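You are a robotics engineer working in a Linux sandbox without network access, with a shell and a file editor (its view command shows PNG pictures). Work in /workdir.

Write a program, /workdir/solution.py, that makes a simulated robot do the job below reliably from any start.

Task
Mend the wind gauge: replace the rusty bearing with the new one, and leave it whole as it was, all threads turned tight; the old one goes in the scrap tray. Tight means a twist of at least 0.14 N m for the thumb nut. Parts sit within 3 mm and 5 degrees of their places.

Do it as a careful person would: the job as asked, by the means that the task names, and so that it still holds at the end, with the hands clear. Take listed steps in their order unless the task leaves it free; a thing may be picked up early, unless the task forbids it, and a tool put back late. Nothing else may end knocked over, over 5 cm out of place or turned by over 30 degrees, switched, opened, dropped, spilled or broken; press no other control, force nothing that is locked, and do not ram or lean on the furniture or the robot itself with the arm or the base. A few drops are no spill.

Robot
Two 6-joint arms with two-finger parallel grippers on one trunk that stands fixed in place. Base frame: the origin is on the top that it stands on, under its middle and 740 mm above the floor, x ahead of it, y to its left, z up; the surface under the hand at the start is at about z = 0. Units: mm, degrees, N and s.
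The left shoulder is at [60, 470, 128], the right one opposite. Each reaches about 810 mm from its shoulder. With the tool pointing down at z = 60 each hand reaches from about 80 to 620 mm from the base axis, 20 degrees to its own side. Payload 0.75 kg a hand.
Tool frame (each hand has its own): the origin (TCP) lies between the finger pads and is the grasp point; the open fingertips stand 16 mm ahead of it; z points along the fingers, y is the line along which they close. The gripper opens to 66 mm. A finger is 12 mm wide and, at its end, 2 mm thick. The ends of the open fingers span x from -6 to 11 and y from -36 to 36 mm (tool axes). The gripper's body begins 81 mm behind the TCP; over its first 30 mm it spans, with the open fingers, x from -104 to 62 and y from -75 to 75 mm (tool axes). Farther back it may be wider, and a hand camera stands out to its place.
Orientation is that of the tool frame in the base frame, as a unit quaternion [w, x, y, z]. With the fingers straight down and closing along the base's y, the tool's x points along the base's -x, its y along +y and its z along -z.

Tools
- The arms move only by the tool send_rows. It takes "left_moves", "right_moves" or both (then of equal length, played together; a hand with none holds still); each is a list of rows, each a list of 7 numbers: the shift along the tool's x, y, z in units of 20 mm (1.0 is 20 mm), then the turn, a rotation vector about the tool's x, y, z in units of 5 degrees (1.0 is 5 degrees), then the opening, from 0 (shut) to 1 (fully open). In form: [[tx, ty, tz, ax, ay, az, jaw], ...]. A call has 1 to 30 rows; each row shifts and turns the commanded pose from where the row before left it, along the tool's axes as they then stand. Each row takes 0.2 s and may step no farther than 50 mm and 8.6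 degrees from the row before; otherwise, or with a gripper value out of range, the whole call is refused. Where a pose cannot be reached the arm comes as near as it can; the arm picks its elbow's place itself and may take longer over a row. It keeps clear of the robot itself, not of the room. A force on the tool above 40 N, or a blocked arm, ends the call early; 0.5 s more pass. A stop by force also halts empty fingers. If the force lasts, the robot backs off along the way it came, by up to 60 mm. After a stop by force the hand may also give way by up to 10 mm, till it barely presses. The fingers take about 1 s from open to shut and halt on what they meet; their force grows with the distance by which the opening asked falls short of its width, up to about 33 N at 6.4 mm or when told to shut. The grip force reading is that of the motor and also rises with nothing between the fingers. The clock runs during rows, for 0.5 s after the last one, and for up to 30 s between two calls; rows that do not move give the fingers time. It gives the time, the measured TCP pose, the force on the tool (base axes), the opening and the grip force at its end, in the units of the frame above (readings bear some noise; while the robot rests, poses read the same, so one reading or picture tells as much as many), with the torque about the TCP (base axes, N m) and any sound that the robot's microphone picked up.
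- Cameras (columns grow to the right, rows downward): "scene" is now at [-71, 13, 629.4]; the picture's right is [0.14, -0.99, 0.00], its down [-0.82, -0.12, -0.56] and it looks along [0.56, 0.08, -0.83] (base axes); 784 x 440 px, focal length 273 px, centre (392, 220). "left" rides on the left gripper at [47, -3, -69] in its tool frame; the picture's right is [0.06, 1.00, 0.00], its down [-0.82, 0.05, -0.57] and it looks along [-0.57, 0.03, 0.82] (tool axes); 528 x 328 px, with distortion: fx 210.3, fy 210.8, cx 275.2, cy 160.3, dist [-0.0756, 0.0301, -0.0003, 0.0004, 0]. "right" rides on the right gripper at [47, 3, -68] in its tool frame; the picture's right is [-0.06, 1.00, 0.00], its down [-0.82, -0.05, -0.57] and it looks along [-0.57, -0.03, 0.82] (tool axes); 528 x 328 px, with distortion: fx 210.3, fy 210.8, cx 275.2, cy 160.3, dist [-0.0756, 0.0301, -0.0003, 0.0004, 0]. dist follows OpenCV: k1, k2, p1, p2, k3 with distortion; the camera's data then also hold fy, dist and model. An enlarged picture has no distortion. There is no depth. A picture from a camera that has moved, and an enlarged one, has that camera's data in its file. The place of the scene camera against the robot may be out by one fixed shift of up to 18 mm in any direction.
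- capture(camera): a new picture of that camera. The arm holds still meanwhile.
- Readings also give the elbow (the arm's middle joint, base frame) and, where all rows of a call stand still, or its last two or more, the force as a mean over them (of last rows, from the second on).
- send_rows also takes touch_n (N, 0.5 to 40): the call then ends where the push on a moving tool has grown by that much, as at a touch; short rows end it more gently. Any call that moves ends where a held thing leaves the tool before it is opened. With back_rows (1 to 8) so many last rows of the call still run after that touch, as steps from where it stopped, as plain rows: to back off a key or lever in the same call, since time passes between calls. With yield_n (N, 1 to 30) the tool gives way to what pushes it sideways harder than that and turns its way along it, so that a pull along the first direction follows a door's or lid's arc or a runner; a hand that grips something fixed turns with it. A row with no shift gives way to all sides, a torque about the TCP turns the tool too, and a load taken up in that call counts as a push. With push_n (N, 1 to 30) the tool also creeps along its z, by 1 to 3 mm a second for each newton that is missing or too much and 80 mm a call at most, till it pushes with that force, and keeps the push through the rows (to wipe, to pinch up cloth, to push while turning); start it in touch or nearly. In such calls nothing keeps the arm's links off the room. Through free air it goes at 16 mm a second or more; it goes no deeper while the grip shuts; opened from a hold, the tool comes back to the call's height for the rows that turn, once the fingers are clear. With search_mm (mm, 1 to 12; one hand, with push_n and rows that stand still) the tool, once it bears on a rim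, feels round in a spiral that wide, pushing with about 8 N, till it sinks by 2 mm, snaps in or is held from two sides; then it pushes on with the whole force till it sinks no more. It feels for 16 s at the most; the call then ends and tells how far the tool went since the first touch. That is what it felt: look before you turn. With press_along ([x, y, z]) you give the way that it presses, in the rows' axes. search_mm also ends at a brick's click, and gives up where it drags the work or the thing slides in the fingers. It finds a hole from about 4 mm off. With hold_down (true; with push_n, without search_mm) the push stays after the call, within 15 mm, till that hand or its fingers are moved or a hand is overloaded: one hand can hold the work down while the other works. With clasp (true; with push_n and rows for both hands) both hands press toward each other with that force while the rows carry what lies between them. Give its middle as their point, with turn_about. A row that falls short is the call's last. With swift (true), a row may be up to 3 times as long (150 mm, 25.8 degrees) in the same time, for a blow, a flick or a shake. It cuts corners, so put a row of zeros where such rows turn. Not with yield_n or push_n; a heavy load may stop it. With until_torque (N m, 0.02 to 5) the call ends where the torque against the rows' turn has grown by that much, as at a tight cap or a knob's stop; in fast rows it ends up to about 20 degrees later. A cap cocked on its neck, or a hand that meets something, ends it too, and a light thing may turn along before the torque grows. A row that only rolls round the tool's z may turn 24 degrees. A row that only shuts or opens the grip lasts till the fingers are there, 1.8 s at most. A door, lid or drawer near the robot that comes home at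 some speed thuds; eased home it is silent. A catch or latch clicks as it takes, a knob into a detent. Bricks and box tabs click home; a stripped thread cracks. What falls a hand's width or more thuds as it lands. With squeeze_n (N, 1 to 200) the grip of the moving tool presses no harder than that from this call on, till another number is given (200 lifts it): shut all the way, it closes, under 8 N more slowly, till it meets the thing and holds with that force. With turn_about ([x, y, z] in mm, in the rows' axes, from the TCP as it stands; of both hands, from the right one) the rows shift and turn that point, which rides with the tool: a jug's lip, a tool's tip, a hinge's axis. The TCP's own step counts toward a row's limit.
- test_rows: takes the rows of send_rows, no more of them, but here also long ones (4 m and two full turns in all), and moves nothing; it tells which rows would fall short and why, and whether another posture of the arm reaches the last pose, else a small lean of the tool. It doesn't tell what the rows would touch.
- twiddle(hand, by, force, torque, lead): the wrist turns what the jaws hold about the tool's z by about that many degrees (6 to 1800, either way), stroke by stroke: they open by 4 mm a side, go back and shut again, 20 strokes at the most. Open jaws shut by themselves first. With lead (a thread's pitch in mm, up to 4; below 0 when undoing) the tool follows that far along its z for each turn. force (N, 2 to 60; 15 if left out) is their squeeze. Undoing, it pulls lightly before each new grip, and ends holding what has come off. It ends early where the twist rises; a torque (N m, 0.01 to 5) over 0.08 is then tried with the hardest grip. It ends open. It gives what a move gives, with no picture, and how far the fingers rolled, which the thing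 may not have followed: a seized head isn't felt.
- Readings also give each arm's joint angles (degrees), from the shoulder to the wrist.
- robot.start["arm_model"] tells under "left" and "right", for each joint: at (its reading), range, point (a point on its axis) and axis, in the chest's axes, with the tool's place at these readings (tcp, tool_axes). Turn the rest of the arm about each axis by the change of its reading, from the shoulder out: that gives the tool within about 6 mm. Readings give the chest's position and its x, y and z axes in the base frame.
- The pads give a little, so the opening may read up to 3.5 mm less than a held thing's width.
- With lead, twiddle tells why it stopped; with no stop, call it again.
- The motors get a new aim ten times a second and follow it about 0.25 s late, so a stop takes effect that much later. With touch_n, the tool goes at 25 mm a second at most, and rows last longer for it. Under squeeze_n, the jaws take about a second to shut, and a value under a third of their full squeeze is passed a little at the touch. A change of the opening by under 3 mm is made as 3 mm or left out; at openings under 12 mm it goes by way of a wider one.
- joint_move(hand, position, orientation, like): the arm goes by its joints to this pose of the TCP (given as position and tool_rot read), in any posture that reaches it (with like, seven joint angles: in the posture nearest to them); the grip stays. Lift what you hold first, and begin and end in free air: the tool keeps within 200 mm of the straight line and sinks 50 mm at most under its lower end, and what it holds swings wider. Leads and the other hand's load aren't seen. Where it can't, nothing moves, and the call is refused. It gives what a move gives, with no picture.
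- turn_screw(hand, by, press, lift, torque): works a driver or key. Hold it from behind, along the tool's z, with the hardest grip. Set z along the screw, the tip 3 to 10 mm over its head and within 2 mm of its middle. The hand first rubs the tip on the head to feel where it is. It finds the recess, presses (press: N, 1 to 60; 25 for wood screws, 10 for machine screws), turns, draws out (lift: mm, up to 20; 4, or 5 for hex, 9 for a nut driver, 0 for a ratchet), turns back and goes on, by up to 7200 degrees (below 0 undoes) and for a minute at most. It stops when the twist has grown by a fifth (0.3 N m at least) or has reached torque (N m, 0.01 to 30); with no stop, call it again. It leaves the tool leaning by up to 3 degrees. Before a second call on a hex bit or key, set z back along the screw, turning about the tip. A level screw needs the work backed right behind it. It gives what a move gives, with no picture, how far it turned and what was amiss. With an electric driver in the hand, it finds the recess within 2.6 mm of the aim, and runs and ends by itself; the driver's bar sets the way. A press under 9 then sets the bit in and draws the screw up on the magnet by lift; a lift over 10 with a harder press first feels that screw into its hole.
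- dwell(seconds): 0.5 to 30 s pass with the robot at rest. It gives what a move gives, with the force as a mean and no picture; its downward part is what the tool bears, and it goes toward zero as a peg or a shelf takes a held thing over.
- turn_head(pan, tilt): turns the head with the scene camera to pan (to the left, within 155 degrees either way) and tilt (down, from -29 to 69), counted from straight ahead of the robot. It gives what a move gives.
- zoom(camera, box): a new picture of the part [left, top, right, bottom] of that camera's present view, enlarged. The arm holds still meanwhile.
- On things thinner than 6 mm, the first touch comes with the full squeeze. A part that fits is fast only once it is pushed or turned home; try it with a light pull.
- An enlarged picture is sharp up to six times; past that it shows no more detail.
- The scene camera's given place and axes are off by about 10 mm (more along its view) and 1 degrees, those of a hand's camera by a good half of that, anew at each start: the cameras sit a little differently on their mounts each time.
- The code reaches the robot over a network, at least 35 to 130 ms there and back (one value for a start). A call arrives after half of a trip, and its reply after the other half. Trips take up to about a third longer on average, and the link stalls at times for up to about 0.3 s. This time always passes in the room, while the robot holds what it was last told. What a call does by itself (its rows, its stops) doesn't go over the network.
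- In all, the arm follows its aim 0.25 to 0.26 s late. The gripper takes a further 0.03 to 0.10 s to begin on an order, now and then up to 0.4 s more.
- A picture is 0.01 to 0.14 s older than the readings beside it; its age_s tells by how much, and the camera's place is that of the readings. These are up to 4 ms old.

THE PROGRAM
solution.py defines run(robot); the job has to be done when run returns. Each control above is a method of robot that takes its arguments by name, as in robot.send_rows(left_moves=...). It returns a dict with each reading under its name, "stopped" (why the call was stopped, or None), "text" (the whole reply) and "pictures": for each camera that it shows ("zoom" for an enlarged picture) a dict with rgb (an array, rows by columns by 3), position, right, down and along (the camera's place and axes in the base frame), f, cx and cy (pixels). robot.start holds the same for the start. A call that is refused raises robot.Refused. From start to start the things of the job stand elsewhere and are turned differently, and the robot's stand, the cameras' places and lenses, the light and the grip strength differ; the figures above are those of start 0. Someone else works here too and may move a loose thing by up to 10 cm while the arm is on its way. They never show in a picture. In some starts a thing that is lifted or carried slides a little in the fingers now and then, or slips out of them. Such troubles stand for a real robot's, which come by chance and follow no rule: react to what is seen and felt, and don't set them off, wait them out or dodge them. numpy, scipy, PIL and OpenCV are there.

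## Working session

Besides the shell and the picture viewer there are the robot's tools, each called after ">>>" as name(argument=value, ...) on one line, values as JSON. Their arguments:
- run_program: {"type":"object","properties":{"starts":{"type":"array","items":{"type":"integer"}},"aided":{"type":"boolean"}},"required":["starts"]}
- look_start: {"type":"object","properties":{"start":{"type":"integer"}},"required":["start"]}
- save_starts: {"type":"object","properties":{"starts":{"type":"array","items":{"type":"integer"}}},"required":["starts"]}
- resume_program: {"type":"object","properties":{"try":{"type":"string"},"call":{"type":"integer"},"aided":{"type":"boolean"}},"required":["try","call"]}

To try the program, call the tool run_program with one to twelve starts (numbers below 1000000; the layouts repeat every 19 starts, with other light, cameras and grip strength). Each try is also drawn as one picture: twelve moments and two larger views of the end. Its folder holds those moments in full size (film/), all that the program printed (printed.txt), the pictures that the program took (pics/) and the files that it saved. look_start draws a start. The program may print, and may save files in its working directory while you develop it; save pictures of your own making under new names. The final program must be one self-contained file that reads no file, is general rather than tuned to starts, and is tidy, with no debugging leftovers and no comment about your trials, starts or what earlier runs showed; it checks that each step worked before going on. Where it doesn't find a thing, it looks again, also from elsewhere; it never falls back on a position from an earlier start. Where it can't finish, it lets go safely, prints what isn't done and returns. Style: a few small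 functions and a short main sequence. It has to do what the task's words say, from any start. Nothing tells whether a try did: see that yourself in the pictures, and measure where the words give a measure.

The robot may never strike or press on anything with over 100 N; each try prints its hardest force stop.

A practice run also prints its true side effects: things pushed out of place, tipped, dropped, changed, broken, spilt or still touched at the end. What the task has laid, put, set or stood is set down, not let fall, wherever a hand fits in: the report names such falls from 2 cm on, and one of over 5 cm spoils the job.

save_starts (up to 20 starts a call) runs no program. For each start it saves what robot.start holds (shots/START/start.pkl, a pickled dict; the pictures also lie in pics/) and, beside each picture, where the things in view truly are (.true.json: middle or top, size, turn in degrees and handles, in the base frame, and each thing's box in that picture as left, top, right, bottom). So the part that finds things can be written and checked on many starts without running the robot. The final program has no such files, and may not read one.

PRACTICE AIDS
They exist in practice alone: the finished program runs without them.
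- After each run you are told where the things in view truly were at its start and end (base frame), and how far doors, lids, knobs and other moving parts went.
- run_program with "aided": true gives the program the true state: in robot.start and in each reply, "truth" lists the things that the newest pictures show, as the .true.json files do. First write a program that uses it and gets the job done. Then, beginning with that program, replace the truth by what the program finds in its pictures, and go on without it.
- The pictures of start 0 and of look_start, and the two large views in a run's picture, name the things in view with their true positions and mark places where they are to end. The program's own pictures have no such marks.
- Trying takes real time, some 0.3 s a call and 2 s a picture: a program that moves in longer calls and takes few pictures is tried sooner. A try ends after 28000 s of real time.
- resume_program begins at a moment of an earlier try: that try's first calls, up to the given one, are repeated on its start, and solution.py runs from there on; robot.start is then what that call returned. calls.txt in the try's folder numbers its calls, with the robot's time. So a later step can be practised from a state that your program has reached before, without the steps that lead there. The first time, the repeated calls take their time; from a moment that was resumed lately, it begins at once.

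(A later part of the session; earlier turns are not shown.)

>>> run_program(starts=[4,16], aided=true)

```text
start 4: the program ran to its end; ended at 275 s after 181 calls; force stops 0; side effects: none; picture: runs/007_start4/film.png
truly, at the start (base frame, mm): new bearing middle [185.0, 314.0, 7.0], turned -170.0 degrees; wind vane middle [276.0, 116.0, 97.0], turned -90.0 degrees; long spacer middle [276.0, 110.0, 114.0], turned -90.0 degrees; brass bush middle [276.0, 110.0, 136.0], turned -90.0 degrees; cup rotor middle [274.0, 95.0, 162.0], turned -90.0 degrees; rain hood middle [276.0, 110.0, 174.0], turned -90.0 degrees; thumb nut middle [276.0, 110.0, 192.0], turned -90.0 degrees; rusty bearing middle [276.0, 110.0, 67.0], turned -90.0 degrees; scrap tray top [226.0, -220.0, 4.0], turned -90.0 degrees; leaflet middle [478.0, 513.0, 133.0], turned -87.0 degrees; scrap tray middle [226.0, -220.0, 15.0], turned -90.0 degrees
truly, at the end (base frame, mm): new bearing middle [185.0, 314.0, 7.0], turned -170.0 degrees; wind vane middle [276.0, 116.0, 97.0], turned -90.0 degrees; long spacer middle [276.0, 110.0, 114.0], turned -90.0 degrees; brass bush middle [276.0, 110.0, 136.0], turned -90.0 degrees; cup rotor middle [274.0, 95.0, 162.0], turned -90.0 degrees; rain hood middle [276.0, 110.0, 174.0], turned -90.0 degrees; thumb nut middle [276.0, 110.0, 192.0], turned -90.0 degrees; rusty bearing middle [276.0, 110.0, 67.0], turned -90.0 degrees; scrap tray top [226.0, -220.0, 4.0], turned -90.0 degrees; leaflet middle [478.0, 513.0, 133.0], turned -87.0 degrees; scrap tray middle [226.0, -220.0, 15.0], turned -90.0 degrees

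start 16: the program ran to its end; ended at 274 s after 173 calls; force stops 0; side effects: none; picture: runs/007_start16/film.png
truly, at the start (base frame, mm): new bearing middle [129.0, 256.0, 7.0], turned -90.0 degrees; wind vane middle [226.0, 16.0, 97.0], turned -90.0 degrees; long spacer middle [226.0, 10.0, 114.0], turned -90.0 degrees; brass bush middle [226.0, 10.0, 136.0], turned -90.0 degrees; cup rotor middle [224.0, -5.0, 162.0], turned -90.0 degrees; rain hood middle [226.0, 10.0, 174.0], turned -90.0 degrees; thumb nut middle [226.0, 10.0, 192.0], turned -90.0 degrees; rusty bearing middle [226.0, 10.0, 67.0], turned -90.0 degrees; scrap tray top [176.0, -320.0, 4.0], turned -90.0 degrees; leaflet middle [440.0, 367.0, 133.0], turned -94.0 degrees; scrap tray middle [176.0, -320.0, 15.0], turned -90.0 degrees
truly, at the end (base frame, mm): new bearing middle [129.0, 256.0, 7.0], turned -90.0 degrees; wind vane middle [226.0, 16.0, 97.0], turned -90.0 degrees; long spacer middle [226.0, 10.0, 114.0], turned -90.0 degrees; brass bush middle [226.0, 10.0, 136.0], turned -90.0 degrees; cup rotor middle [224.0, -5.0, 162.0], turned -90.0 degrees; rain hood middle [226.0, 10.0, 174.0], turned -90.0 degrees; thumb nut middle [226.0, 10.0, 192.0], turned -90.0 degrees; rusty bearing middle [226.0, 10.0, 67.0], turned -90.0 degrees; scrap tray top [176.0, -320.0, 4.0], turned -90.0 degrees; leaflet middle [440.0, 367.0, 133.0], turned -94.0 degrees; scrap tray middle [176.0, -320.0, 15.0], turned -90.0 degrees
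```

```bash
cd /workdir; d=$(ls -d runs/*start4 | tail -1); echo $d; head -50 $d/log.txt | cut -c1-190; tail -2 $d/log.txt
```

```text
runs/007_start4
[1s c1]   move l [304.9 287.3 329.9   0.   10.    0. ] miss [ 0.3  -0.23 -1.11] 0.3deg F [ 8.1 -4.8  6.9] o66.0 
[5s c2]   move l [213.  214.8 257.2 -59.   19.4   0. ] miss [-1.76  1.02 -0.4 ] 0.3deg F [ 4.1 -4.9  4.8] o66.0 
[5s c3]   fit0 None q=0.99 c=1.00 d=[-2.21  0.41 -3.03 -0.    0.24  0.19] |z|=1.4
[5s c3] mount [-0.42 -3.91  1.21 -0.24  0.09 -0.17]
[5s c4]   fit1 blue+white+rust+orange+brass+N q=0.71 c=0.71 d=[11.83 16.57  7.32  3.67 -0.18 -0.19] |z|=1.7
[5s c4] err [ 0.18  0.03  0.09 -3.    1.91 -0.21 10.64  9.9   0.19] q [-59.29 -24.72 111.09   0.15  73.91  -0.18] band [0.22 0.27 0.41 0.26 0.1  0.29]
[9s c5]   move l [254.7 145.5 291.4 -59.   11.8   0. ] miss [ 0.39  1.22 -1.51] 0.5deg F [-3.5  8.4 -7.1] o66.0 
[10s c6]   move l [254.7 145.5 291.4 -59.   11.8   0. ] miss [ 0.19 -0.68  0.2 ] 0.2deg F [-4.7  7.7 -6.9] o66.0 
[11s c7]   move l [254.7 145.5 291.4 -59.   11.8   0. ] miss [-0.21 -0.89  0.26] 0.2deg F [ 2.  -5.5  3.6] o66.0 
[12s c8]   move l [254.7 145.5 291.4 -59.   11.8   0. ] miss [-0.4  -0.5  -1.61] 0.4deg F [ 2.6 -8.7  6.7] o66.0 
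[13s c9]   move l [254.7 145.5 291.4 -59.   11.8   0. ] miss [ 0.09 -0.8  -1.52] 0.4deg F [ 3.5 -9.   5.6] o66.0 
[13s c10]   fit2 None q=0.98 c=1.00 d=[-2.2   0.42 -3.05  0.03  0.24  0.21] |z|=1.4
[13s c10] mount [-0.48 -3.92  1.23 -0.24  0.13 -0.16]
[13s c11]   fit3 blue+white+rust+orange+brass+N q=0.64 c=0.70 d=[-2.   -0.29  0.53  0.04 -0.05  0.29] |z|=0.9
[13s c11] err [ 0.21  0.2   0.01 -3.08  1.88  0.11 10.98  8.45  0.33] q [-61.48  -2.55  81.9    3.27  86.87  -1.65] band [0.25 0.39 0.5  0.18 0.18 0.23]
[16s c12]   move l [244.7 162.1 287.7 -59.   20.9   0. ] miss [ 0.62  1.82 -0.48] 0.5deg F [ 5.2 -6.5  5.3] o66.0 
[16s c13]   fit4 blue+white+rust+orange+brass+N q=0.64 c=0.72 d=[ 0.4   0.59  0.31  0.13  0.01 -0.23] |z|=0.4
[16s c13] err [ 0.26  0.14  0.1  -3.12  1.9  -0.1  10.94  8.35  0.33] q [-61.77 -13.16  95.35   4.24  74.85  -3.26] band [0.29 0.33 0.42 0.15 0.17 0.15]
[20s c14]   move l [232.3 129.8 265.2 -24.4  12.5   0. ] miss [0.49 0.73 0.61] 0.3deg F [-2.3  9.4 -7.7] o66.0 
[21s c15]   move l [232.3 129.8 265.2 -24.4  12.5   0. ] miss [ 0.1  -0.71 -0.05] 0.2deg F [0.1 1.9 1.7] o66.0 
[22s c16]   move l [232.3 129.8 265.2 -24.4  12.5   0. ] miss [-0.67 -0.87 -0.26] 0.1deg F [ 1.2 -1.8  3.4] o66.0 
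[23s c17]   move l [232.3 129.8 265.2 -24.4  12.5   0. ] miss [ 0.02  1.6  -0.83] 0.5deg F [ 2.2 -9.7  4.9] o66.0 
[24s c18]   move l [232.3 129.8 265.2 -24.4  12.5   0. ] miss [0.23 0.41 0.13] 0.2deg F [-0.1  3.1 -5.3] o66.0 
[24s c19]   fit5 blue+white+rust+orange+brass+N q=0.62 c=0.71 d=[-1.64 -0.07 -0.24 -0.25  0.08  0.12] |z|=0.6
[24s c19] err [-0.16  0.26 -0.   -2.88  1.77 -0.4  11.27  8.99  0.33] q [-70.02  -1.23  85.18  12.12  85.19 -45.19] band [0.31 0.33 0.38 0.22 0.12 0.15]
[29s c20]   move l [269.6 128.3 260.2 -70.6   5.1  -0. ] miss [-1.01 -0.65  1.24] 0.2deg F [-5.2  8.3 -4.8] o66.0 
[29s c21]   fit6 blue+white+rust+orange+brass+N q=0.66 c=0.66 d=[ 0.99 -1.3  -0.41  0.06  0.01 -0.13] |z|=0.6
[29s c21] err [ 0.15  0.29 -0.13 -2.95  1.89 -0.23 11.16  9.09  0.33] q [-59.96   5.14  77.2    1.79  90.63  10.6 ] band [0.34 0.32 0.33 0.2  0.09 0.23]
[33s c22]   move l [265.7 236.7 274.3 -85.4  28.5   0. ] miss [1.77 0.27 2.1 ] 0.8deg F [ 4.4 -5.7  4.9] o66.0 
[34s c23]   move l [265.7 236.7 274.3 -85.4  28.5   0. ] miss [0.44 1.01 0.5 ] 0.3deg F [1.6 1.3 2.9] o66.0 
[35s c24]   move l [265.7 236.7 274.3 -85.4  28.5   0. ] miss [ 0.14  1.15 -0.68] 0.3deg F [-2.9  2.5 -2.5] o66.0 
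[36s c25]   move l [265.7 236.7 274.3 -85.4  28.5   0. ] miss [ 0.19  0.22 -1.26] 0.4deg F [-4.   5.2 -5.9] o66.0 
[37s c26]   move l [265.7 236.7 274.3 -85.4  28.5   0. ] miss [ 0.81 -0.36  0.45] 0.3deg F [ 6.  -4.2  5. ] o66.0 
[37s c27]   fit7 blue+white+rust+orange+brass+N q=0.76 c=0.72 d=[ 0.4   0.8   0.79  0.26 -0.04  0.03] |z|=0.5
[37s c27] err [ 0.15  0.51 -0.2  -3.08  1.98 -0.24 11.56  9.91  0.31] q [-38.24 -23.12 108.81 -18.31  72.82  49.52] band [0.32 0.33 0.35 0.15 0.1  0.15]
[42s c28]   move l [257.7 121.4 277.1 -32.   36.5   0. ] miss [-3.51 -0.52 -5.17] 0.8deg F [-0.1  8.5 -6. ] o66.0 
[42s c29]   fit8 blue+white+rust+orange+brass+N q=0.57 c=0.70 d=[-2.46  1.53  0.24  0.1   0.25  0.2 ] |z|=0.4
[42s c29] err [-0.01  0.55 -0.17 -3.19  1.71 -0.35 11.85 10.19  0.38] q [-74.67 -10.13 100.06  29.63  62.29 -47.96] band [0.18 0.27 0.49 0.15 0.09 0.15]
[45s c30]   move l [278.6 109.9 275.8  -2.6   6.1   0. ] miss [-1.31 -2.88  1.95] 0.7deg F [-5.9 10.8 -7.1] o66.0 
[46s c31]   move l [278.6 109.9 275.8  -2.6   6.1   0. ] miss [ 1.95 -1.01 -3.08] 0.1deg F [  6.4 -11.6   6.8] o66.0 
[47s c32]   move l [278.6 109.9 275.8  -2.6   6.1   0. ] miss [ 1.18  0.68 -1.04] 0.5deg F [ 3.  -2.4 -2. ] o66.0 
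[48s c33]   move l [278.6 109.9 275.8  -2.6   6.1   0. ] miss [ 1.5  -0.03 -0.04] 0.4deg F [  8.1 -11.2   6.9] o66.0 
[49s c34]   move l [278.6 109.9 275.8  -2.6   6.1   0. ] miss [-0.1   1.55 -0.09] 0.4deg F [-3.6  7.8 -7. ] o66.0 
[49s c35]   fit9 blue+white+rust+orange+brass+N q=0.55 c=0.66 d=[-1.07 -0.23 -1.81 -0.35 -0.05  0.17] |z|=1.0
[49s c35] err [-0.53  0.44 -0.33 -2.84  1.88 -0.6  12.88  9.7   0.45] q [-63.27  11.3   65.94   8.65  97.95 -59.53] band [0.28 0.37 0.37 0.15 0.09 0.29]
[54s c36]   move l [282.  101.2 273.  -55.6   1.5   0. ] miss [-1.77  0.22  1.65] 0.4deg F [-8.4 12.  -7.8] o66.0 
[54s c37]   fit10 blue+white+rust+orange+brass+N q=0.60 c=0.65 d=[ 1.88 -0.92 -0.43  0.04 -0.03  0.05] |z|=0.7
[54s c37] err [-0.26  0.31 -0.23 -2.87  1.96 -0.29 12.72  9.77  0.41] q [-60.7   14.15  62.12   2.88  99.89  -5.06] band [0.3  0.48 0.44 0.15 0.13 0.32]
[59s c38]   move l [257.8 115.5 279.6 -16.7  24.4   0. ] miss [-0.17 -0.69 -0.43] 0.2deg F [  4.6 -10.5   5.4] o66.0 
[60s c39]   move l [257.8 115.5 279.6 -16.7  24.4   0. ] miss [-0.67  0.48  0.86] 0.2deg F [ 0.2 -3.6 -2.1] o66.0 
[275s c181]   move r [ 300.3 -469.9  324.3   -0.3   -0.9    0. ] miss [-0.44  3.54  3.55] 1.4deg F [-4.9  0.7 -6. ] o66.0 
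[275s c181] real 391.7301604747772 cpu 70.671635536
```

```bash
cd /workdir; ls; ls dev runs; wc -l dev/*.py
```

```text
__pycache__
dev
pics
runs
shots
solution.py
start0
dev:
a3.py
a3b.py
a4.py
ba.py
ba4.pkl
build.sh
e1.py
e2.py
e3.py
e4.py
e5.py
fing.py
hooks.py
kin.py
lib0.py
main.py
mont.py
plot.py
res4.pkl
vis0.py

runs:
002_start0
003_start4
004_start4
005_start16
005_start4
006_start16
007_start16
007_start4
   20 dev/a3.py
   23 dev/a3b.py
   18 dev/a4.py
   42 dev/ba.py
   22 dev/e1.py
   21 dev/e2.py
   22 dev/e3.py
   19 dev/e4.py
   27 dev/e5.py
   43 dev/fing.py
   55 dev/hooks.py
   27 dev/kin.py
   63 dev/lib0.py
  531 dev/main.py
   11 dev/mont.py
   19 dev/plot.py
  155 dev/vis0.py
 1118 total
```

```bash
cd /workdir; cat dev/main.py
```

```text
"""Mend the wind gauge: strip the mast, swap the bearing, build the gauge up again.

The motors' readings are some millimetres and degrees off, so each hand takes its true
pose from its camera, by fitting the outlines of the gauge and its parts to the picture.
Lengths are in mm, poses are 4 x 4 matrices in the base frame.
"""
import cv2
import numpy as np
from numpy.linalg import inv, norm
from scipy.spatial.transform import Rotation


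class Trouble(Exception):
    """A step did not work."""


# ---------------------------------------------------------------- geometry

def pose(p=(0, 0, 0), R=np.eye(3)):
    T = np.eye(4)
    T[:3, :3], T[:3, 3] = R, p
    return T


def rotation(vector):
    return cv2.Rodrigues(np.array(vector, float))[0]


def turn(axis, degrees):
    return pose(R=rotation(np.radians(degrees) * np.eye(3)["xyz".index(axis)]))


def up(height):
    return pose((0, 0, height))


def apply(T, points):
    return np.asarray(points, float) @ T[:3, :3].T + T[:3, 3]


def nudge(T, twist):
    """T shifted and turned by a twist in its own axes."""
    return T @ pose(twist[:3], rotation(twist[3:]))


def twist_between(A, B):
    D = inv(A) @ B
    return np.r_[D[:3, 3], Rotation.from_matrix(D[:3, :3]).as_rotvec()]


def wrap(degrees, period=360):
    return (degrees + period / 2) % period - period / 2


def heading(vector):
    return np.degrees(np.arctan2(vector[1], vector[0]))


def lean(T):
    """The angle between a pose's z and the upright."""
    return np.degrees(np.arccos(np.clip(T[2, 2], -1, 1)))


def spread(shift, angle):
    """Standard deviations of a twist, from mm and degrees."""
    return np.diag(np.r_[np.ones(3) * shift, np.ones(3) * np.radians(angle)])


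# ---------------------------------------------------------------- shapes

class Solid:
    """A solid of revolution about its frame's z, from an (r, z) profile."""

    def __init__(self, colour, profile, frame=np.eye(4)):
        self.colour, self.profile, self.frame = colour, np.array(profile, float), frame
        self.low = self.profile[:, 1].min() - 1
        cells = np.rint((self.profile - [0, self.low]) * 5).astype(np.int32)
        grid = cv2.fillPoly(np.zeros(cells.max(0)[::-1] + 6, np.uint8), [cells], 1)
        self.grid = cv2.erode(grid, np.ones((3, 3), np.uint8)) > 0

    def contains(self, P):
        r = np.rint(np.hypot(P[..., 0], P[..., 1]) * 5).astype(int)
        z = np.rint((P[..., 2] - self.low) * 5).astype(int)
        return self.grid[np.clip(z, 0, len(self.grid) - 1), np.minimum(r, self.grid.shape[1] - 1)]

    def outline(self, eye, step):
        """Points and directions on the rims, and on the flanks as seen from the eye."""
        pieces = []
        for (r, z), (r1, z1) in zip(self.profile, np.roll(self.profile, -1, 0)):
            if r > 0 and self.colour != "cup" or z == 0 and r > 0:
                t = np.linspace(0, 2 * np.pi, int(np.clip(6.3 * r / step, 12, 120)), endpoint=False)
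                pieces.append(np.c_[r * np.cos(t), r * np.sin(t), z + 0 * t, -np.sin(t), np.cos(t), 0 * t])
            if z1 - z > 1 and r + r1 > 0:
                graze = (r + (r1 - r) / (z1 - z) * (eye[2] - z)) / (norm(eye[:2]) + 1e-6)
                for side in (1, -1) if abs(graze) < 1 else ():
                    t = np.arctan2(eye[1], eye[0]) + side * np.arccos(graze)
                    pieces.append(line((r * np.cos(t), r * np.sin(t), z), (r1 * np.cos(t), r1 * np.sin(t), z1), step))
        return np.vstack(pieces)

    def skin(self, count):
        """Points spread over the surface."""
        rng = np.random.default_rng(0)
        a, b = self.profile, np.roll(self.profile, -1, 0)
        area = norm(b - a, axis=1) * (a[:, 0] + b[:, 0])
        i = rng.choice(len(a), count, p=area / area.sum())
        r, z = (a[i] + (b - a)[i] * rng.uniform(0.1, 0.9, (count, 1))).T
        t = rng.uniform(0, 2 * np.pi, count)
        return np.c_[r * np.cos(t), r * np.sin(t), z]


class Wire:
    """The edges of a thin or dark thing, as a chain of corners."""
    colour, frame = None, np.eye(4)

    def __init__(self, corners):
        self.corners = np.array(corners, float)

    def contains(self, P):
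        return np.zeros(P.shape[:-1], bool)

    def outline(self, eye, step):
        return np.vstack([line(a, b, step) for a, b in zip(self.corners, self.corners[1:])])


def line(a, b, step):
    a, b = np.array(a), np.array(b)
    count = max(2, int(1.5 * norm(b - a) / step))
    k = (np.arange(count)[:, None] + 0.5) / count
    return np.c_[a + k * (b - a), np.tile((b - a) / norm(b - a), (count, 1))]


def ring(colour, radius, height):
    return Solid(colour, [(BORE, 0), (radius, 0), (radius, height), (BORE, height)])


def rotor_arm(angle):
    arc = np.radians(np.arange(0, 91, 15))
    cup = np.c_[np.r_[0, 19.5 * np.cos(arc)], np.r_[0, 19.5 * np.sin(arc)]]
    frame = turn("z", angle) @ up(19.5)
    return [Solid("cup", cup, frame @ pose((65, 0, 0)) @ turn("x", -90)),
            Solid("black", [(0, 17), (3, 17), (3, 47), (0, 47)], frame @ pose((0, 2, 0)) @ turn("y", 90))]


def fingers(gap):
    edge = np.array([(10, 12.6, -9), (5.1, 1.55, 16), (5.1, 0, 16), (-5.1, 0, 16), (-13.4, 2.2, -9)])
    return [Wire((edge + [0, gap / 2, 0]) * [1, side, 1]) for side in (1, -1)]


def in_fingers(P, gap):
    x, y, back = P[..., 0], np.abs(P[..., 1]) - gap / 2, 17 - P[..., 2]
    return (back > 0) & (y > -0.7) & (y < 2.5 + 0.5 * back) & (x > -6 - 0.35 * back) & (x < 6 + 0.25 * back)


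class Part:
    """A thing of the job. Its frame has the origin under its middle and z along its bore."""

    def __init__(self, name, shapes, seat=0, width=0, grip=0, tilts=(), radius=None, period=None):
        self.name, self.shapes, self.seat = name, shapes, seat
        self.width, self.grip, self.tilts = width, grip, tilts
        self.radius, self.period = radius or width / 2, period
        self.height = shapes[0].profile[:, 1].max()
        self.pose = self.home = None


BORE = 6
MAST_TOP = 196


def make_parts():
    along = up(12) @ turn("y", 90)
    base = [Solid("blue", [(0, 0), (80, 0), (80, 6), (76, 10), (69.4, 10), (69.4, 9), (24, 9), (24, 10),
                           (14, 23.5), (14, 60), (0, 60)]),
            Solid("white", [(24, 9), (69.4, 9), (69.4, 10), (24, 10)]),
            Solid("steel", [(0, 60), (5, 60), (5, 184), (4, 184), (4, MAST_TOP), (0, MAST_TOP)])]
    seal = Solid("seal", [(8.6, 13), (15, 13), (15, 14.05), (8.6, 14.05)])
    vane = [ring("orange", 16, 24),
            Solid("orange", [(0, 16), (5, 16), (5, 67), (0, 67)], along),
            Solid("orange", [(0, -55), (5, -55), (5, -16), (0, -16)], along),
            Solid("brass", [(0, 67), (9, 67), (10, 78), (1, 106), (0, 106)], along),
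            Wire([(-52, 0, 17), (-85, 0, 46), (-118, 0, 46), (-106, 0, 4), (-60, 0, 4)])]
    rotor = [ring("black", 16, 24)] + rotor_arm(0) + rotor_arm(120) + rotor_arm(240)
    hood = Solid("yellow", [(BORE, 0), (22, 0), (22, 10.2), (7.5, 16), (BORE, 16)])
    nut = Solid("red", [(4.3, 0), (9, 0), (9, 5.5), (13.8, 5.5), (13.8, 16.6), (4.3, 16.6)])
    return [Part("base", base, radius=80),
            Part("new bearing", [ring("steel", 17.5, 14), seal], 60, 35, 3, (30, 35, 40)),
            Part("rusty bearing", [ring("rust", 17.5, 14)], 60, 35, 3, (30, 35, 40)),
            Part("vane", vane, 74, 32, 6, (30, 35, 40), 118, 360),
            Part("spacer", [ring("white", 11, 32)], 98, 22, 14, (15, 25, 35)),
            Part("bush", [ring("brass", 15, 12)], 130, 30, 2.5, (15, 25, 35)),
            Part("rotor", rotor, 142, 32, 4, (20,), 88, 120),
            Part("hood", [hood], 166, 44, 2.5, (10, 20, 30)),
            Part("nut", [nut], 184, 28, 5, (0,))]


# ---------------------------------------------------------------- seeing

# Mean and deviation of log(R/G), log(B/G) and log brightness, against the table's grey.
COLOURS = {
    "blue": ((-0.42, 0.22, -0.45), (0.2, 0.15, 0.5)),
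    "seal": ((-0.5, 0.5, -0.2), (0.2, 0.2, 0.5)),
    "white": ((0.03, -0.02, 0.45), (0.08, 0.1, 0.2)),
    "rust": ((0.43, -0.13, -0.6), (0.15, 0.12, 0.4)),
    "orange": ((0.73, -0.78, -0.35), (0.2, 0.35, 0.5)),
    "brass": ((0.28, -0.9, -0.5), (0.15, 0.4, 0.5)),
    "yellow": ((0.18, -1.08, -0.25), (0.12, 0.35, 0.5)),
    "red": ((1.03, 0.05, -0.55), (0.25, 0.2, 0.5)),
    "black": ((-0.05, 0.05, -1.1), (0.15, 0.2, 0.35)),
    "cup": ((-0.05, 0.05, -1.1), (0.15, 0.2, 0.35)),
}
RAY_STEPS = np.cumsum(np.minimum(0.5 * 1.13 ** np.arange(60), 4))


class View:
    """A picture without distortion, with its camera's pose and what may stand in the way."""

    def __init__(self, picture, camera, blockers=(), tool=None, gap=0):
        self.rgb, self.f = picture["rgb"], picture["f"]
        self.centre = np.array([picture["cx"], picture["cy"]]) - 0.5
        self.size = np.array(self.rgb.shape[1::-1])
        self.camera, self.blockers, self.tool, self.gap = camera, list(blockers), tool, gap
        self.image = cv2.GaussianBlur(self.rgb.astype(np.float32), (0, 0), 0.7)
        log = np.log(self.image + 10)
        tint = np.dstack([log[..., 0] - log[..., 1], log[..., 2] - log[..., 1], log.mean(2)])
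        grey = (np.abs(tint[..., 0] - 0.1) < 0.15) & (np.abs(tint[..., 1] + 0.06) < 0.15) & (np.abs(tint[..., 2] - 4.7) < 0.5)
        self.tint = tint - (np.median(tint[grey], 0) if grey.mean() > 0.03 else np.float32([0.1, -0.06, 4.8]))

    def project(self, P):
        """Pixels of points given in the camera's frame."""
        return self.centre + self.f * P[..., :2] / P[..., 2:]

    def on_plane(self, pixels, height):
        """The places at a height that the pixels show."""
        pixels = np.atleast_2d(pixels)
        rays = np.c_[(pixels - self.centre) / self.f, np.ones(len(pixels))] @ self.camera[:3, :3].T
        return self.camera[:3, 3] + rays * ((height - self.camera[2, 3]) / rays[:, 2:])

    def likeness(self, colour):
        mean, deviation = np.float32(COLOURS[colour])
        return 1 / (1 + ((((self.tint - mean) / deviation) ** 2).sum(2) / 4) ** 2)

    def visible(self, P, own):
        pixels = self.project(P)
        seen = (P[:, 2] > 5) & (pixels > 4).all(1) & (pixels < self.size - 5).all(1)
        distance = norm(P[seen], axis=1)[:, None]
        rays = (P[seen] / distance)[:, None]
        near = rays * np.maximum(distance - RAY_STEPS, 15)[..., None]
        hidden = np.zeros(len(rays), bool)
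        for shape, T in own + [(s, inv(self.camera) @ T) for shapes, T in self.blockers for s in shapes]:
            hidden |= shape.contains(apply(inv(T @ shape.frame), near)).any(1)
        if self.tool is not None:
            close = rays * np.minimum(np.arange(20, 110, 2), distance - 0.5)[..., None]
            hidden |= in_fingers(apply(inv(self.tool), close), self.gap).any(1)
        seen[seen] = ~hidden
        return seen

    def edges(self, shapes, T, spacing):
        """Visible outline points of shapes at T in the camera's frame, and their normals in the picture."""
        found = []
        for shape in shapes:
            F = T @ shape.frame
            outline = shape.outline(inv(F)[:3, 3], spacing * norm(F[:3, 3]) / self.f)
            found.append(np.c_[apply(F, outline[:, :3]), outline[:, 3:] @ F[:3, :3].T])
        found = np.vstack(found)
        P, D = np.hsplit(found[self.visible(found[:, :3], [(s, T) for s in shapes])], 2)
        tangents = self.project(P + 0.01 * D) - self.project(P)
        return P, tangents[:, ::-1] * [1, -1] / (norm(tangents, axis=1, keepdims=True) + 1e-12)

    def patches(self, shapes, T):
        """Visible surface points of the coloured shapes, and their colours."""
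        shapes_with_colour = [s for s in shapes if s.colour in COLOURS]
        P = np.vstack([np.zeros((0, 3))] + [apply(T @ s.frame, s.skin(120)) for s in shapes_with_colour])
        colours = np.repeat([s.colour for s in shapes_with_colour], 120)
        seen = self.visible(P, [(s, T) for s in shapes])
        return P[seen], colours[seen]

    def nearest_edges(self, P, normals, sigma):
        """For each outline point, the way to the picture's edge along its normal, and how clear that is."""
        s = np.arange(-np.ceil(2.5 * sigma + 2), np.ceil(2.5 * sigma + 2) + 0.1, 0.5)
        across = self.project(P)[:, None] + s[:, None] * normals[:, None]
        colour = sum(sample(self.image, across + k * (normals[:, None, ::-1] * [1, -1])) for k in range(-2, 3)) / 5
        slope = norm(colour[:, 2:] - colour[:, :-2], axis=2)
        before, here, after = slope[:, :-2], slope[:, 1:-1], slope[:, 2:]
        clear = (here >= before) * (here > after) * here ** 2 / (here ** 2 + 25)
        best = np.arange(len(P)), np.argmax(clear * np.exp(-0.5 * (s[2:-2] / sigma) ** 2), 1)
        offset = 0.25 * (before - after)[best] / np.minimum((before - 2 * here + after)[best], -1e-6)
        return s[2:-2][best[1]] + np.clip(offset, -0.25, 0.25), clear[best]


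def sample(image, pixels):
    values = cv2.remap(image, pixels.astype(np.float32), None, cv2.INTER_LINEAR)
    return values.reshape(*pixels.shape[:2], -1)


def search(view, shapes, T, S):
    """Coarse search for the z that lays the shapes, at T nudged by S z, on their edges and colours."""
    rng = np.random.default_rng(0)
    P, normals = view.edges(shapes, T, 7)
    patches, colours = view.patches(shapes, T)
    if len(P) < 12:
        return np.zeros(S.shape[1])
    gx, gy = (cv2.Sobel(view.image, -1, *order) / 8 for order in ((1, 0), (0, 1)))
    grain = np.dstack([(gx * gx - gy * gy).sum(2), 2 * (gx * gy).sum(2)])
    grain /= norm(grain, axis=2, keepdims=True) + 25
    wanted = np.c_[normals[:, 0] ** 2 - normals[:, 1] ** 2, 2 * normals[:, 0] * normals[:, 1]]
    maps = {colour: view.likeness(colour) for colour in set(colours)}
    local = apply(inv(T), np.vstack([P, patches]))
    mean, cov = np.zeros(S.shape[1]), np.eye(S.shape[1])
    for _ in range(8):
        Z = rng.multivariate_normal(mean, cov, 700)
        twists = Z @ S.T
        moved = local @ Rotation.from_rotvec(twists[:, 3:]).as_matrix().transpose(0, 2, 1) + twists[:, None, :3]
        pixels = view.project(apply(T, moved))
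        blur = np.clip(0.25 * np.median(pixels.std(0)), 1, 6)
        score = (sample(cv2.GaussianBlur(grain, (0, 0), blur), pixels[:, :len(P)]) * wanted).sum(2).mean(1) * blur ** 0.5
        for colour, likeness in maps.items():
            spots = pixels[:, len(P):][:, colours == colour]
            score += sample(cv2.GaussianBlur(likeness, (0, 0), blur), spots).sum((1, 2)) / len(patches)
        best = Z[np.argsort(0.005 * (Z ** 2).sum(1) - score)[:50]]
        mean, cov = best.mean(0), 0.85 * np.cov(best.T) + 0.15 * cov
    return mean


class Fit:
    """The shapes fitted to a view, from the pose T in the camera's frame and a twist S z with z about 1."""

    def __init__(self, view, shapes, T, S):
        z = search(view, shapes, T, S)
        z = z + search(view, shapes, nudge(T, S @ z), 0.25 * S) * 0.25
        self.quality = self.colour = 0
        for sigma in (3, 2, 1.5, 1, 1):
            self.pose = nudge(T, S @ z)
            P, normals = view.edges(shapes, self.pose, 4)
            if len(P) < 12:
                return
            miss, clear = view.nearest_edges(P, normals, sigma)
            slopes = view.f * np.c_[normals, -(normals * P[:, :2]).sum(1) / P[:, 2]] / P[:, 2:] @ self.pose[:3, :3]
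            J = np.c_[slopes, np.cross(apply(inv(self.pose), P), slopes)] @ S
            trust = clear * min(1, 60 / len(P)) / ((0.5 * sigma) ** 2 + (0.2 * view.f / P[:, 2]) ** 2)
            step = np.zeros(len(z))
            for _ in range(6):
                weighted = J.T * trust / (1 + (2 * (miss - J @ step) / sigma) ** 2) ** 2
                self.cov = inv(weighted @ J + np.eye(len(z)))
                step = self.cov @ (weighted @ miss - z)
            z = z + step
        self.z, self.pose = z, nudge(T, S @ z)
        self.quality = np.mean(clear * (np.abs(miss - J @ step) < 1.2))
        patches, colours = view.patches(shapes, self.pose)
        self.colour = sum(sample(view.likeness(c), view.project(patches[colours == c])[None]).sum()
                          for c in set(colours)) / len(colours) if len(colours) else 1

    def good(self, quality=0.4):
        return self.quality > quality and self.colour > 0.35


def camera_pose(picture):
    axes = np.array([picture["right"], picture["down"], picture["along"]]).T
    return pose(picture["position"], Rotation.from_matrix(axes).as_matrix())


def enlarge(robot, name, lens, camera, points, margin):
    """An enlarged picture of the points, with a margin round them."""
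    P = apply(inv(camera), points)
    size = np.array(lens["rgb"].shape[1::-1])
    pixels = np.clip([lens["cx"], lens["cy"]] + lens["f"] * P[:, :2] / np.maximum(P[:, 2:], 10), 0, size)
    pad = max(lens["f"] * margin / np.maximum(P[:, 2], 30).min(), size[1] / 16)
    box = np.r_[np.maximum(pixels.min(0) - pad, 0), np.minimum(pixels.max(0) + pad, size)]
    return robot.zoom(camera=name, box=[int(v) for v in box])["pictures"]["zoom"]


def hull(shapes, T):
    """Some points that span the shapes."""
    return np.vstack([apply(T @ s.frame, s.outline(np.array([1e3, 0, 0]), 15)[:, :3]) for s in shapes])


# ---------------------------------------------------------------- arms

UPPER_ARM, FOREARM, HAND = np.array([59.55, 0, 300]), 300, 199.75
JOINT_RANGE = np.array([(-75, 75), (-100, 67), (6, 172), (-165, 165), (12, 122), (-165, 165)])
DEAD_BAND = np.array([0.3, 0.35, 0.55, 0.25, 0.15, 0.25])
STILL = np.array([0.04, 0.04, 0.04, 0.15, 0.08, 0.15])
FULL_OPENING = 66
FLIP = turn("y", 180)


def hand_pose(position, yaw, tilt, roll=0):
    """The tool pointing down, then swung toward the heading yaw by tilt, its camera underneath."""
    return pose(position) @ turn("z", yaw) @ turn("y", -tilt) @ turn("x", roll) @ FLIP


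class Arm:
    """One arm: its joints, the error of its readings as its camera has found it, and its moves."""

    def __init__(self, robot, side):
        self.robot, self.side, self.held, self.hold = robot, side, None, None
        model = robot.start["arm_model"][side]
        self.shoulder = np.add(model["point"][1], robot.start["chest position"])
        self.signs = np.array([1, 1, 1, 1, 1, 1]) if side == "right" else np.array([-1, 1, 1, -1, 1, -1])
        self.error = np.zeros(9)
        self.doubt = np.diag(np.r_[1, 1, 1.5, 2.5, 2.5, 2.5, 15, 15, 2] ** 2)
        self.read(robot.start)
        self.lens = robot.start["pictures"][side]
        self.given_mount = self.mount = inv(self.reading) @ camera_pose(self.lens)
        self.order, self.bias, self.band = self.q.copy(), np.zeros(6), DEAD_BAND.copy()
        self.jaw = FULL_OPENING

    def frames(self, q):
        """The poses of the shoulder, the elbow, the wrist and the tool."""
        shoulder = pose(self.shoulder) @ turn("z", q[0]) @ turn("y", q[1])
        elbow = shoulder @ pose(UPPER_ARM) @ turn("y", q[2])
        wrist = elbow @ up(FOREARM) @ turn("z", q[3]) @ turn("y", q[4])
        return shoulder, elbow, wrist, wrist @ turn("z", q[5]) @ up(HAND)

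    def tool(self, q=None, error=None):
        """The true pose of the tool."""
        q, error = self.q if q is None else q, self.error if error is None else error
        return pose(error[6:]) @ self.frames(q + error[:6])[3]

    def joints(self, T):
        """The joint readings that bring the tool truly to T, or None."""
        x, y, z = apply(T, (0, 0, -HAND)) - self.shoulder - self.error[6:]
        upper, span = norm(UPPER_ARM), norm([x, y, z])
        if span > upper + FOREARM - 4:
            return None
        crook = np.degrees(np.arctan2(UPPER_ARM[0], UPPER_ARM[2]))
        bend = np.arccos((span ** 2 - upper ** 2 - FOREARM ** 2) / (2 * upper * FOREARM))
        lift = np.arctan2(np.hypot(x, y), z) - np.arctan2(FOREARM * np.sin(bend), upper + FOREARM * np.cos(bend))
        q = [heading((x, y)), np.degrees(lift) - crook, np.degrees(bend) + crook]
        W = (turn("z", q[0]) @ turn("y", q[1] + q[2])).T @ T
        q = np.r_[q, heading(W[:2, 2]), lean(W), heading((-W[2, 0], W[2, 1]))] - self.error[:6]
        return q if np.all((q > JOINT_RANGE[:, 0]) & (q < JOINT_RANGE[:, 1])) else None

    def read(self, reply):
        w, x, y, z = reply[self.side + "_tool_rot"]
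        self.q = np.delete(reply[self.side + "_joint angles"], 2) * self.signs
        self.opening = reply[self.side + "_opening"]
        self.sharpen(pose(reply[self.side + "_position"], Rotation.from_quat([x, y, z, w]).as_matrix()))

    def sharpen(self, reading):
        """Refine the rounded joint readings by the finer reading of the tool's pose."""
        self.reading, rough = reading, self.frames(self.q)[3]
        scale = np.array([1, 1, 1, 150, 150, 150])
        J = np.array([twist_between(rough, self.frames(self.q + d)[3]) * scale for d in np.eye(6)]).T
        self.q = self.q + np.linalg.solve(J.T @ J + np.eye(6), J.T @ (twist_between(rough, reading) * scale))

    def call(self, method, **arguments):
        before = self.q
        reply = getattr(self.robot, method)(**arguments)
        self.read(reply)
        self.doubt[:6, :6] += np.diag(np.minimum(0.003 + 0.004 * np.abs(self.q - before).max(), 0.2) * np.array([0.3, 0.3, 0.3, 1, 1, 1]))
        if reply["stopped"] or method != "send_rows" or "out of reach" in reply["text"]:
            self.order, self.bias = self.q.copy(), np.zeros(6)
        return reply

    def follow(self, path, free=True, **options):
        """Drive the joints along the path, each led by its friction's dead band."""
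        rows, last, way = [], self.q.copy(), np.zeros(6)
        for q in path + path[-1:]:
            moving = np.abs(q - last) > STILL
            way, last = np.where(moving, np.sign(q - last), way), np.where(moving, q, last)
            order = np.where(moving, q + way * self.band + self.bias, self.order)
            step = twist_between(self.frames(self.order)[3], self.frames(order)[3])
            rows.append([*map(float, np.r_[step[:3] / 20, np.degrees(step[3:]) / 5]), self.jaw / FULL_OPENING])
            self.order = order
        for first in range(0, len(rows), 30):
            reply = self.call("send_rows", **{self.side + "_moves": rows[first:first + 30]}, **options)
            if reply["stopped"] or "out of reach" in reply["text"]:
                return False
        if free:
            miss = (last - self.q) * np.abs(way)
            self.bias += 0.75 * miss
            self.band = np.clip(self.band + 0.25 * miss * way, 0.6 * DEAD_BAND, 1.8 * DEAD_BAND)
        return True

    def coordinates(self, T):
        yaw, pitch, roll = Rotation.from_matrix((T @ FLIP)[:3, :3]).as_euler("ZYX", degrees=True)
        outward = heading(apply(T, (0, 0, -HAND)) - self.shoulder)
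        return np.r_[T[:3, 3], outward + wrap(yaw - outward), -pitch, roll]

    def path(self, A, B, step):
        """Joint readings along the straight way from A to B, or None."""
        a, b = self.coordinates(A), self.coordinates(B)
        count = int(max(norm((b - a)[:3]) / step, norm((b - a)[3:]) / 5)) + 1
        path = [self.joints(hand_pose(c[:3], *c[3:])) for c in np.linspace(a, b, count + 1)[1:]]
        return None if any(q is None for q in path) else path

    def move(self, T, step=20, **options):
        """Go straight to T; tells whether the arm got through."""
        path = self.path(self.tool(), T, step)
        if path is None:
            raise Trouble(f"the {self.side} arm can't reach {T[:3, 3].round()}")
        return self.follow(path, **options)

    def settle(self, T, tolerance=0.6, step=10):
        """Go to T and make up for what the joints fell short."""
        for _ in range(5):
            self.move(T, step)
            if norm(self.tool()[:3, 3] - T[:3, 3]) < tolerance:
                break

    def set_jaw(self, opening):
        self.jaw = min(opening, FULL_OPENING)
        self.call("send_rows", **{self.side + "_moves": [[0, 0, 0, 0, 0, 0, self.jaw / FULL_OPENING]] * 2})

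    def look(self, points, margin, blockers=()):
        picture = enlarge(self.robot, self.side, self.lens, self.tool() @ self.mount, points, margin)
        self.sharpen(camera_pose(picture) @ inv(self.given_mount))
        return View(picture, self.tool() @ self.mount, blockers, inv(self.mount), self.opening)

    def measure(self, view, shapes, T, own=np.zeros((6, 0))):
        """Fit shapes that stand near T, with a doubt of their own; correct the hand's error by it."""
        seen = inv(self.tool() @ self.mount) @ T
        effect = np.array([twist_between(seen, inv(self.tool(error=self.error + d) @ self.mount) @ T)
                           for d in np.eye(9) * 0.01]).T / 0.01
        root = np.linalg.cholesky(self.doubt)
        fit = Fit(view, shapes, seen, np.c_[effect @ root, own])
        if not fit.good():
            return None
        self.error = self.error + root @ fit.z[:9]
        self.doubt = root @ fit.cov[:9, :9] @ root.T
        view.camera = self.tool() @ self.mount
        return view.camera @ fit.pose

    def find_fingers(self):
        """Find how the camera truly sits on the hand, from the open fingertips."""
        shapes = fingers(self.opening)
        view = self.look(hull(shapes, self.tool()), 2)
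        view.tool = None
        fit = Fit(view, shapes, inv(self.given_mount), spread(3, 0.6))
        if fit.good(0.6):
            self.mount = inv(fit.pose)
        return fit.good(0.6)
```

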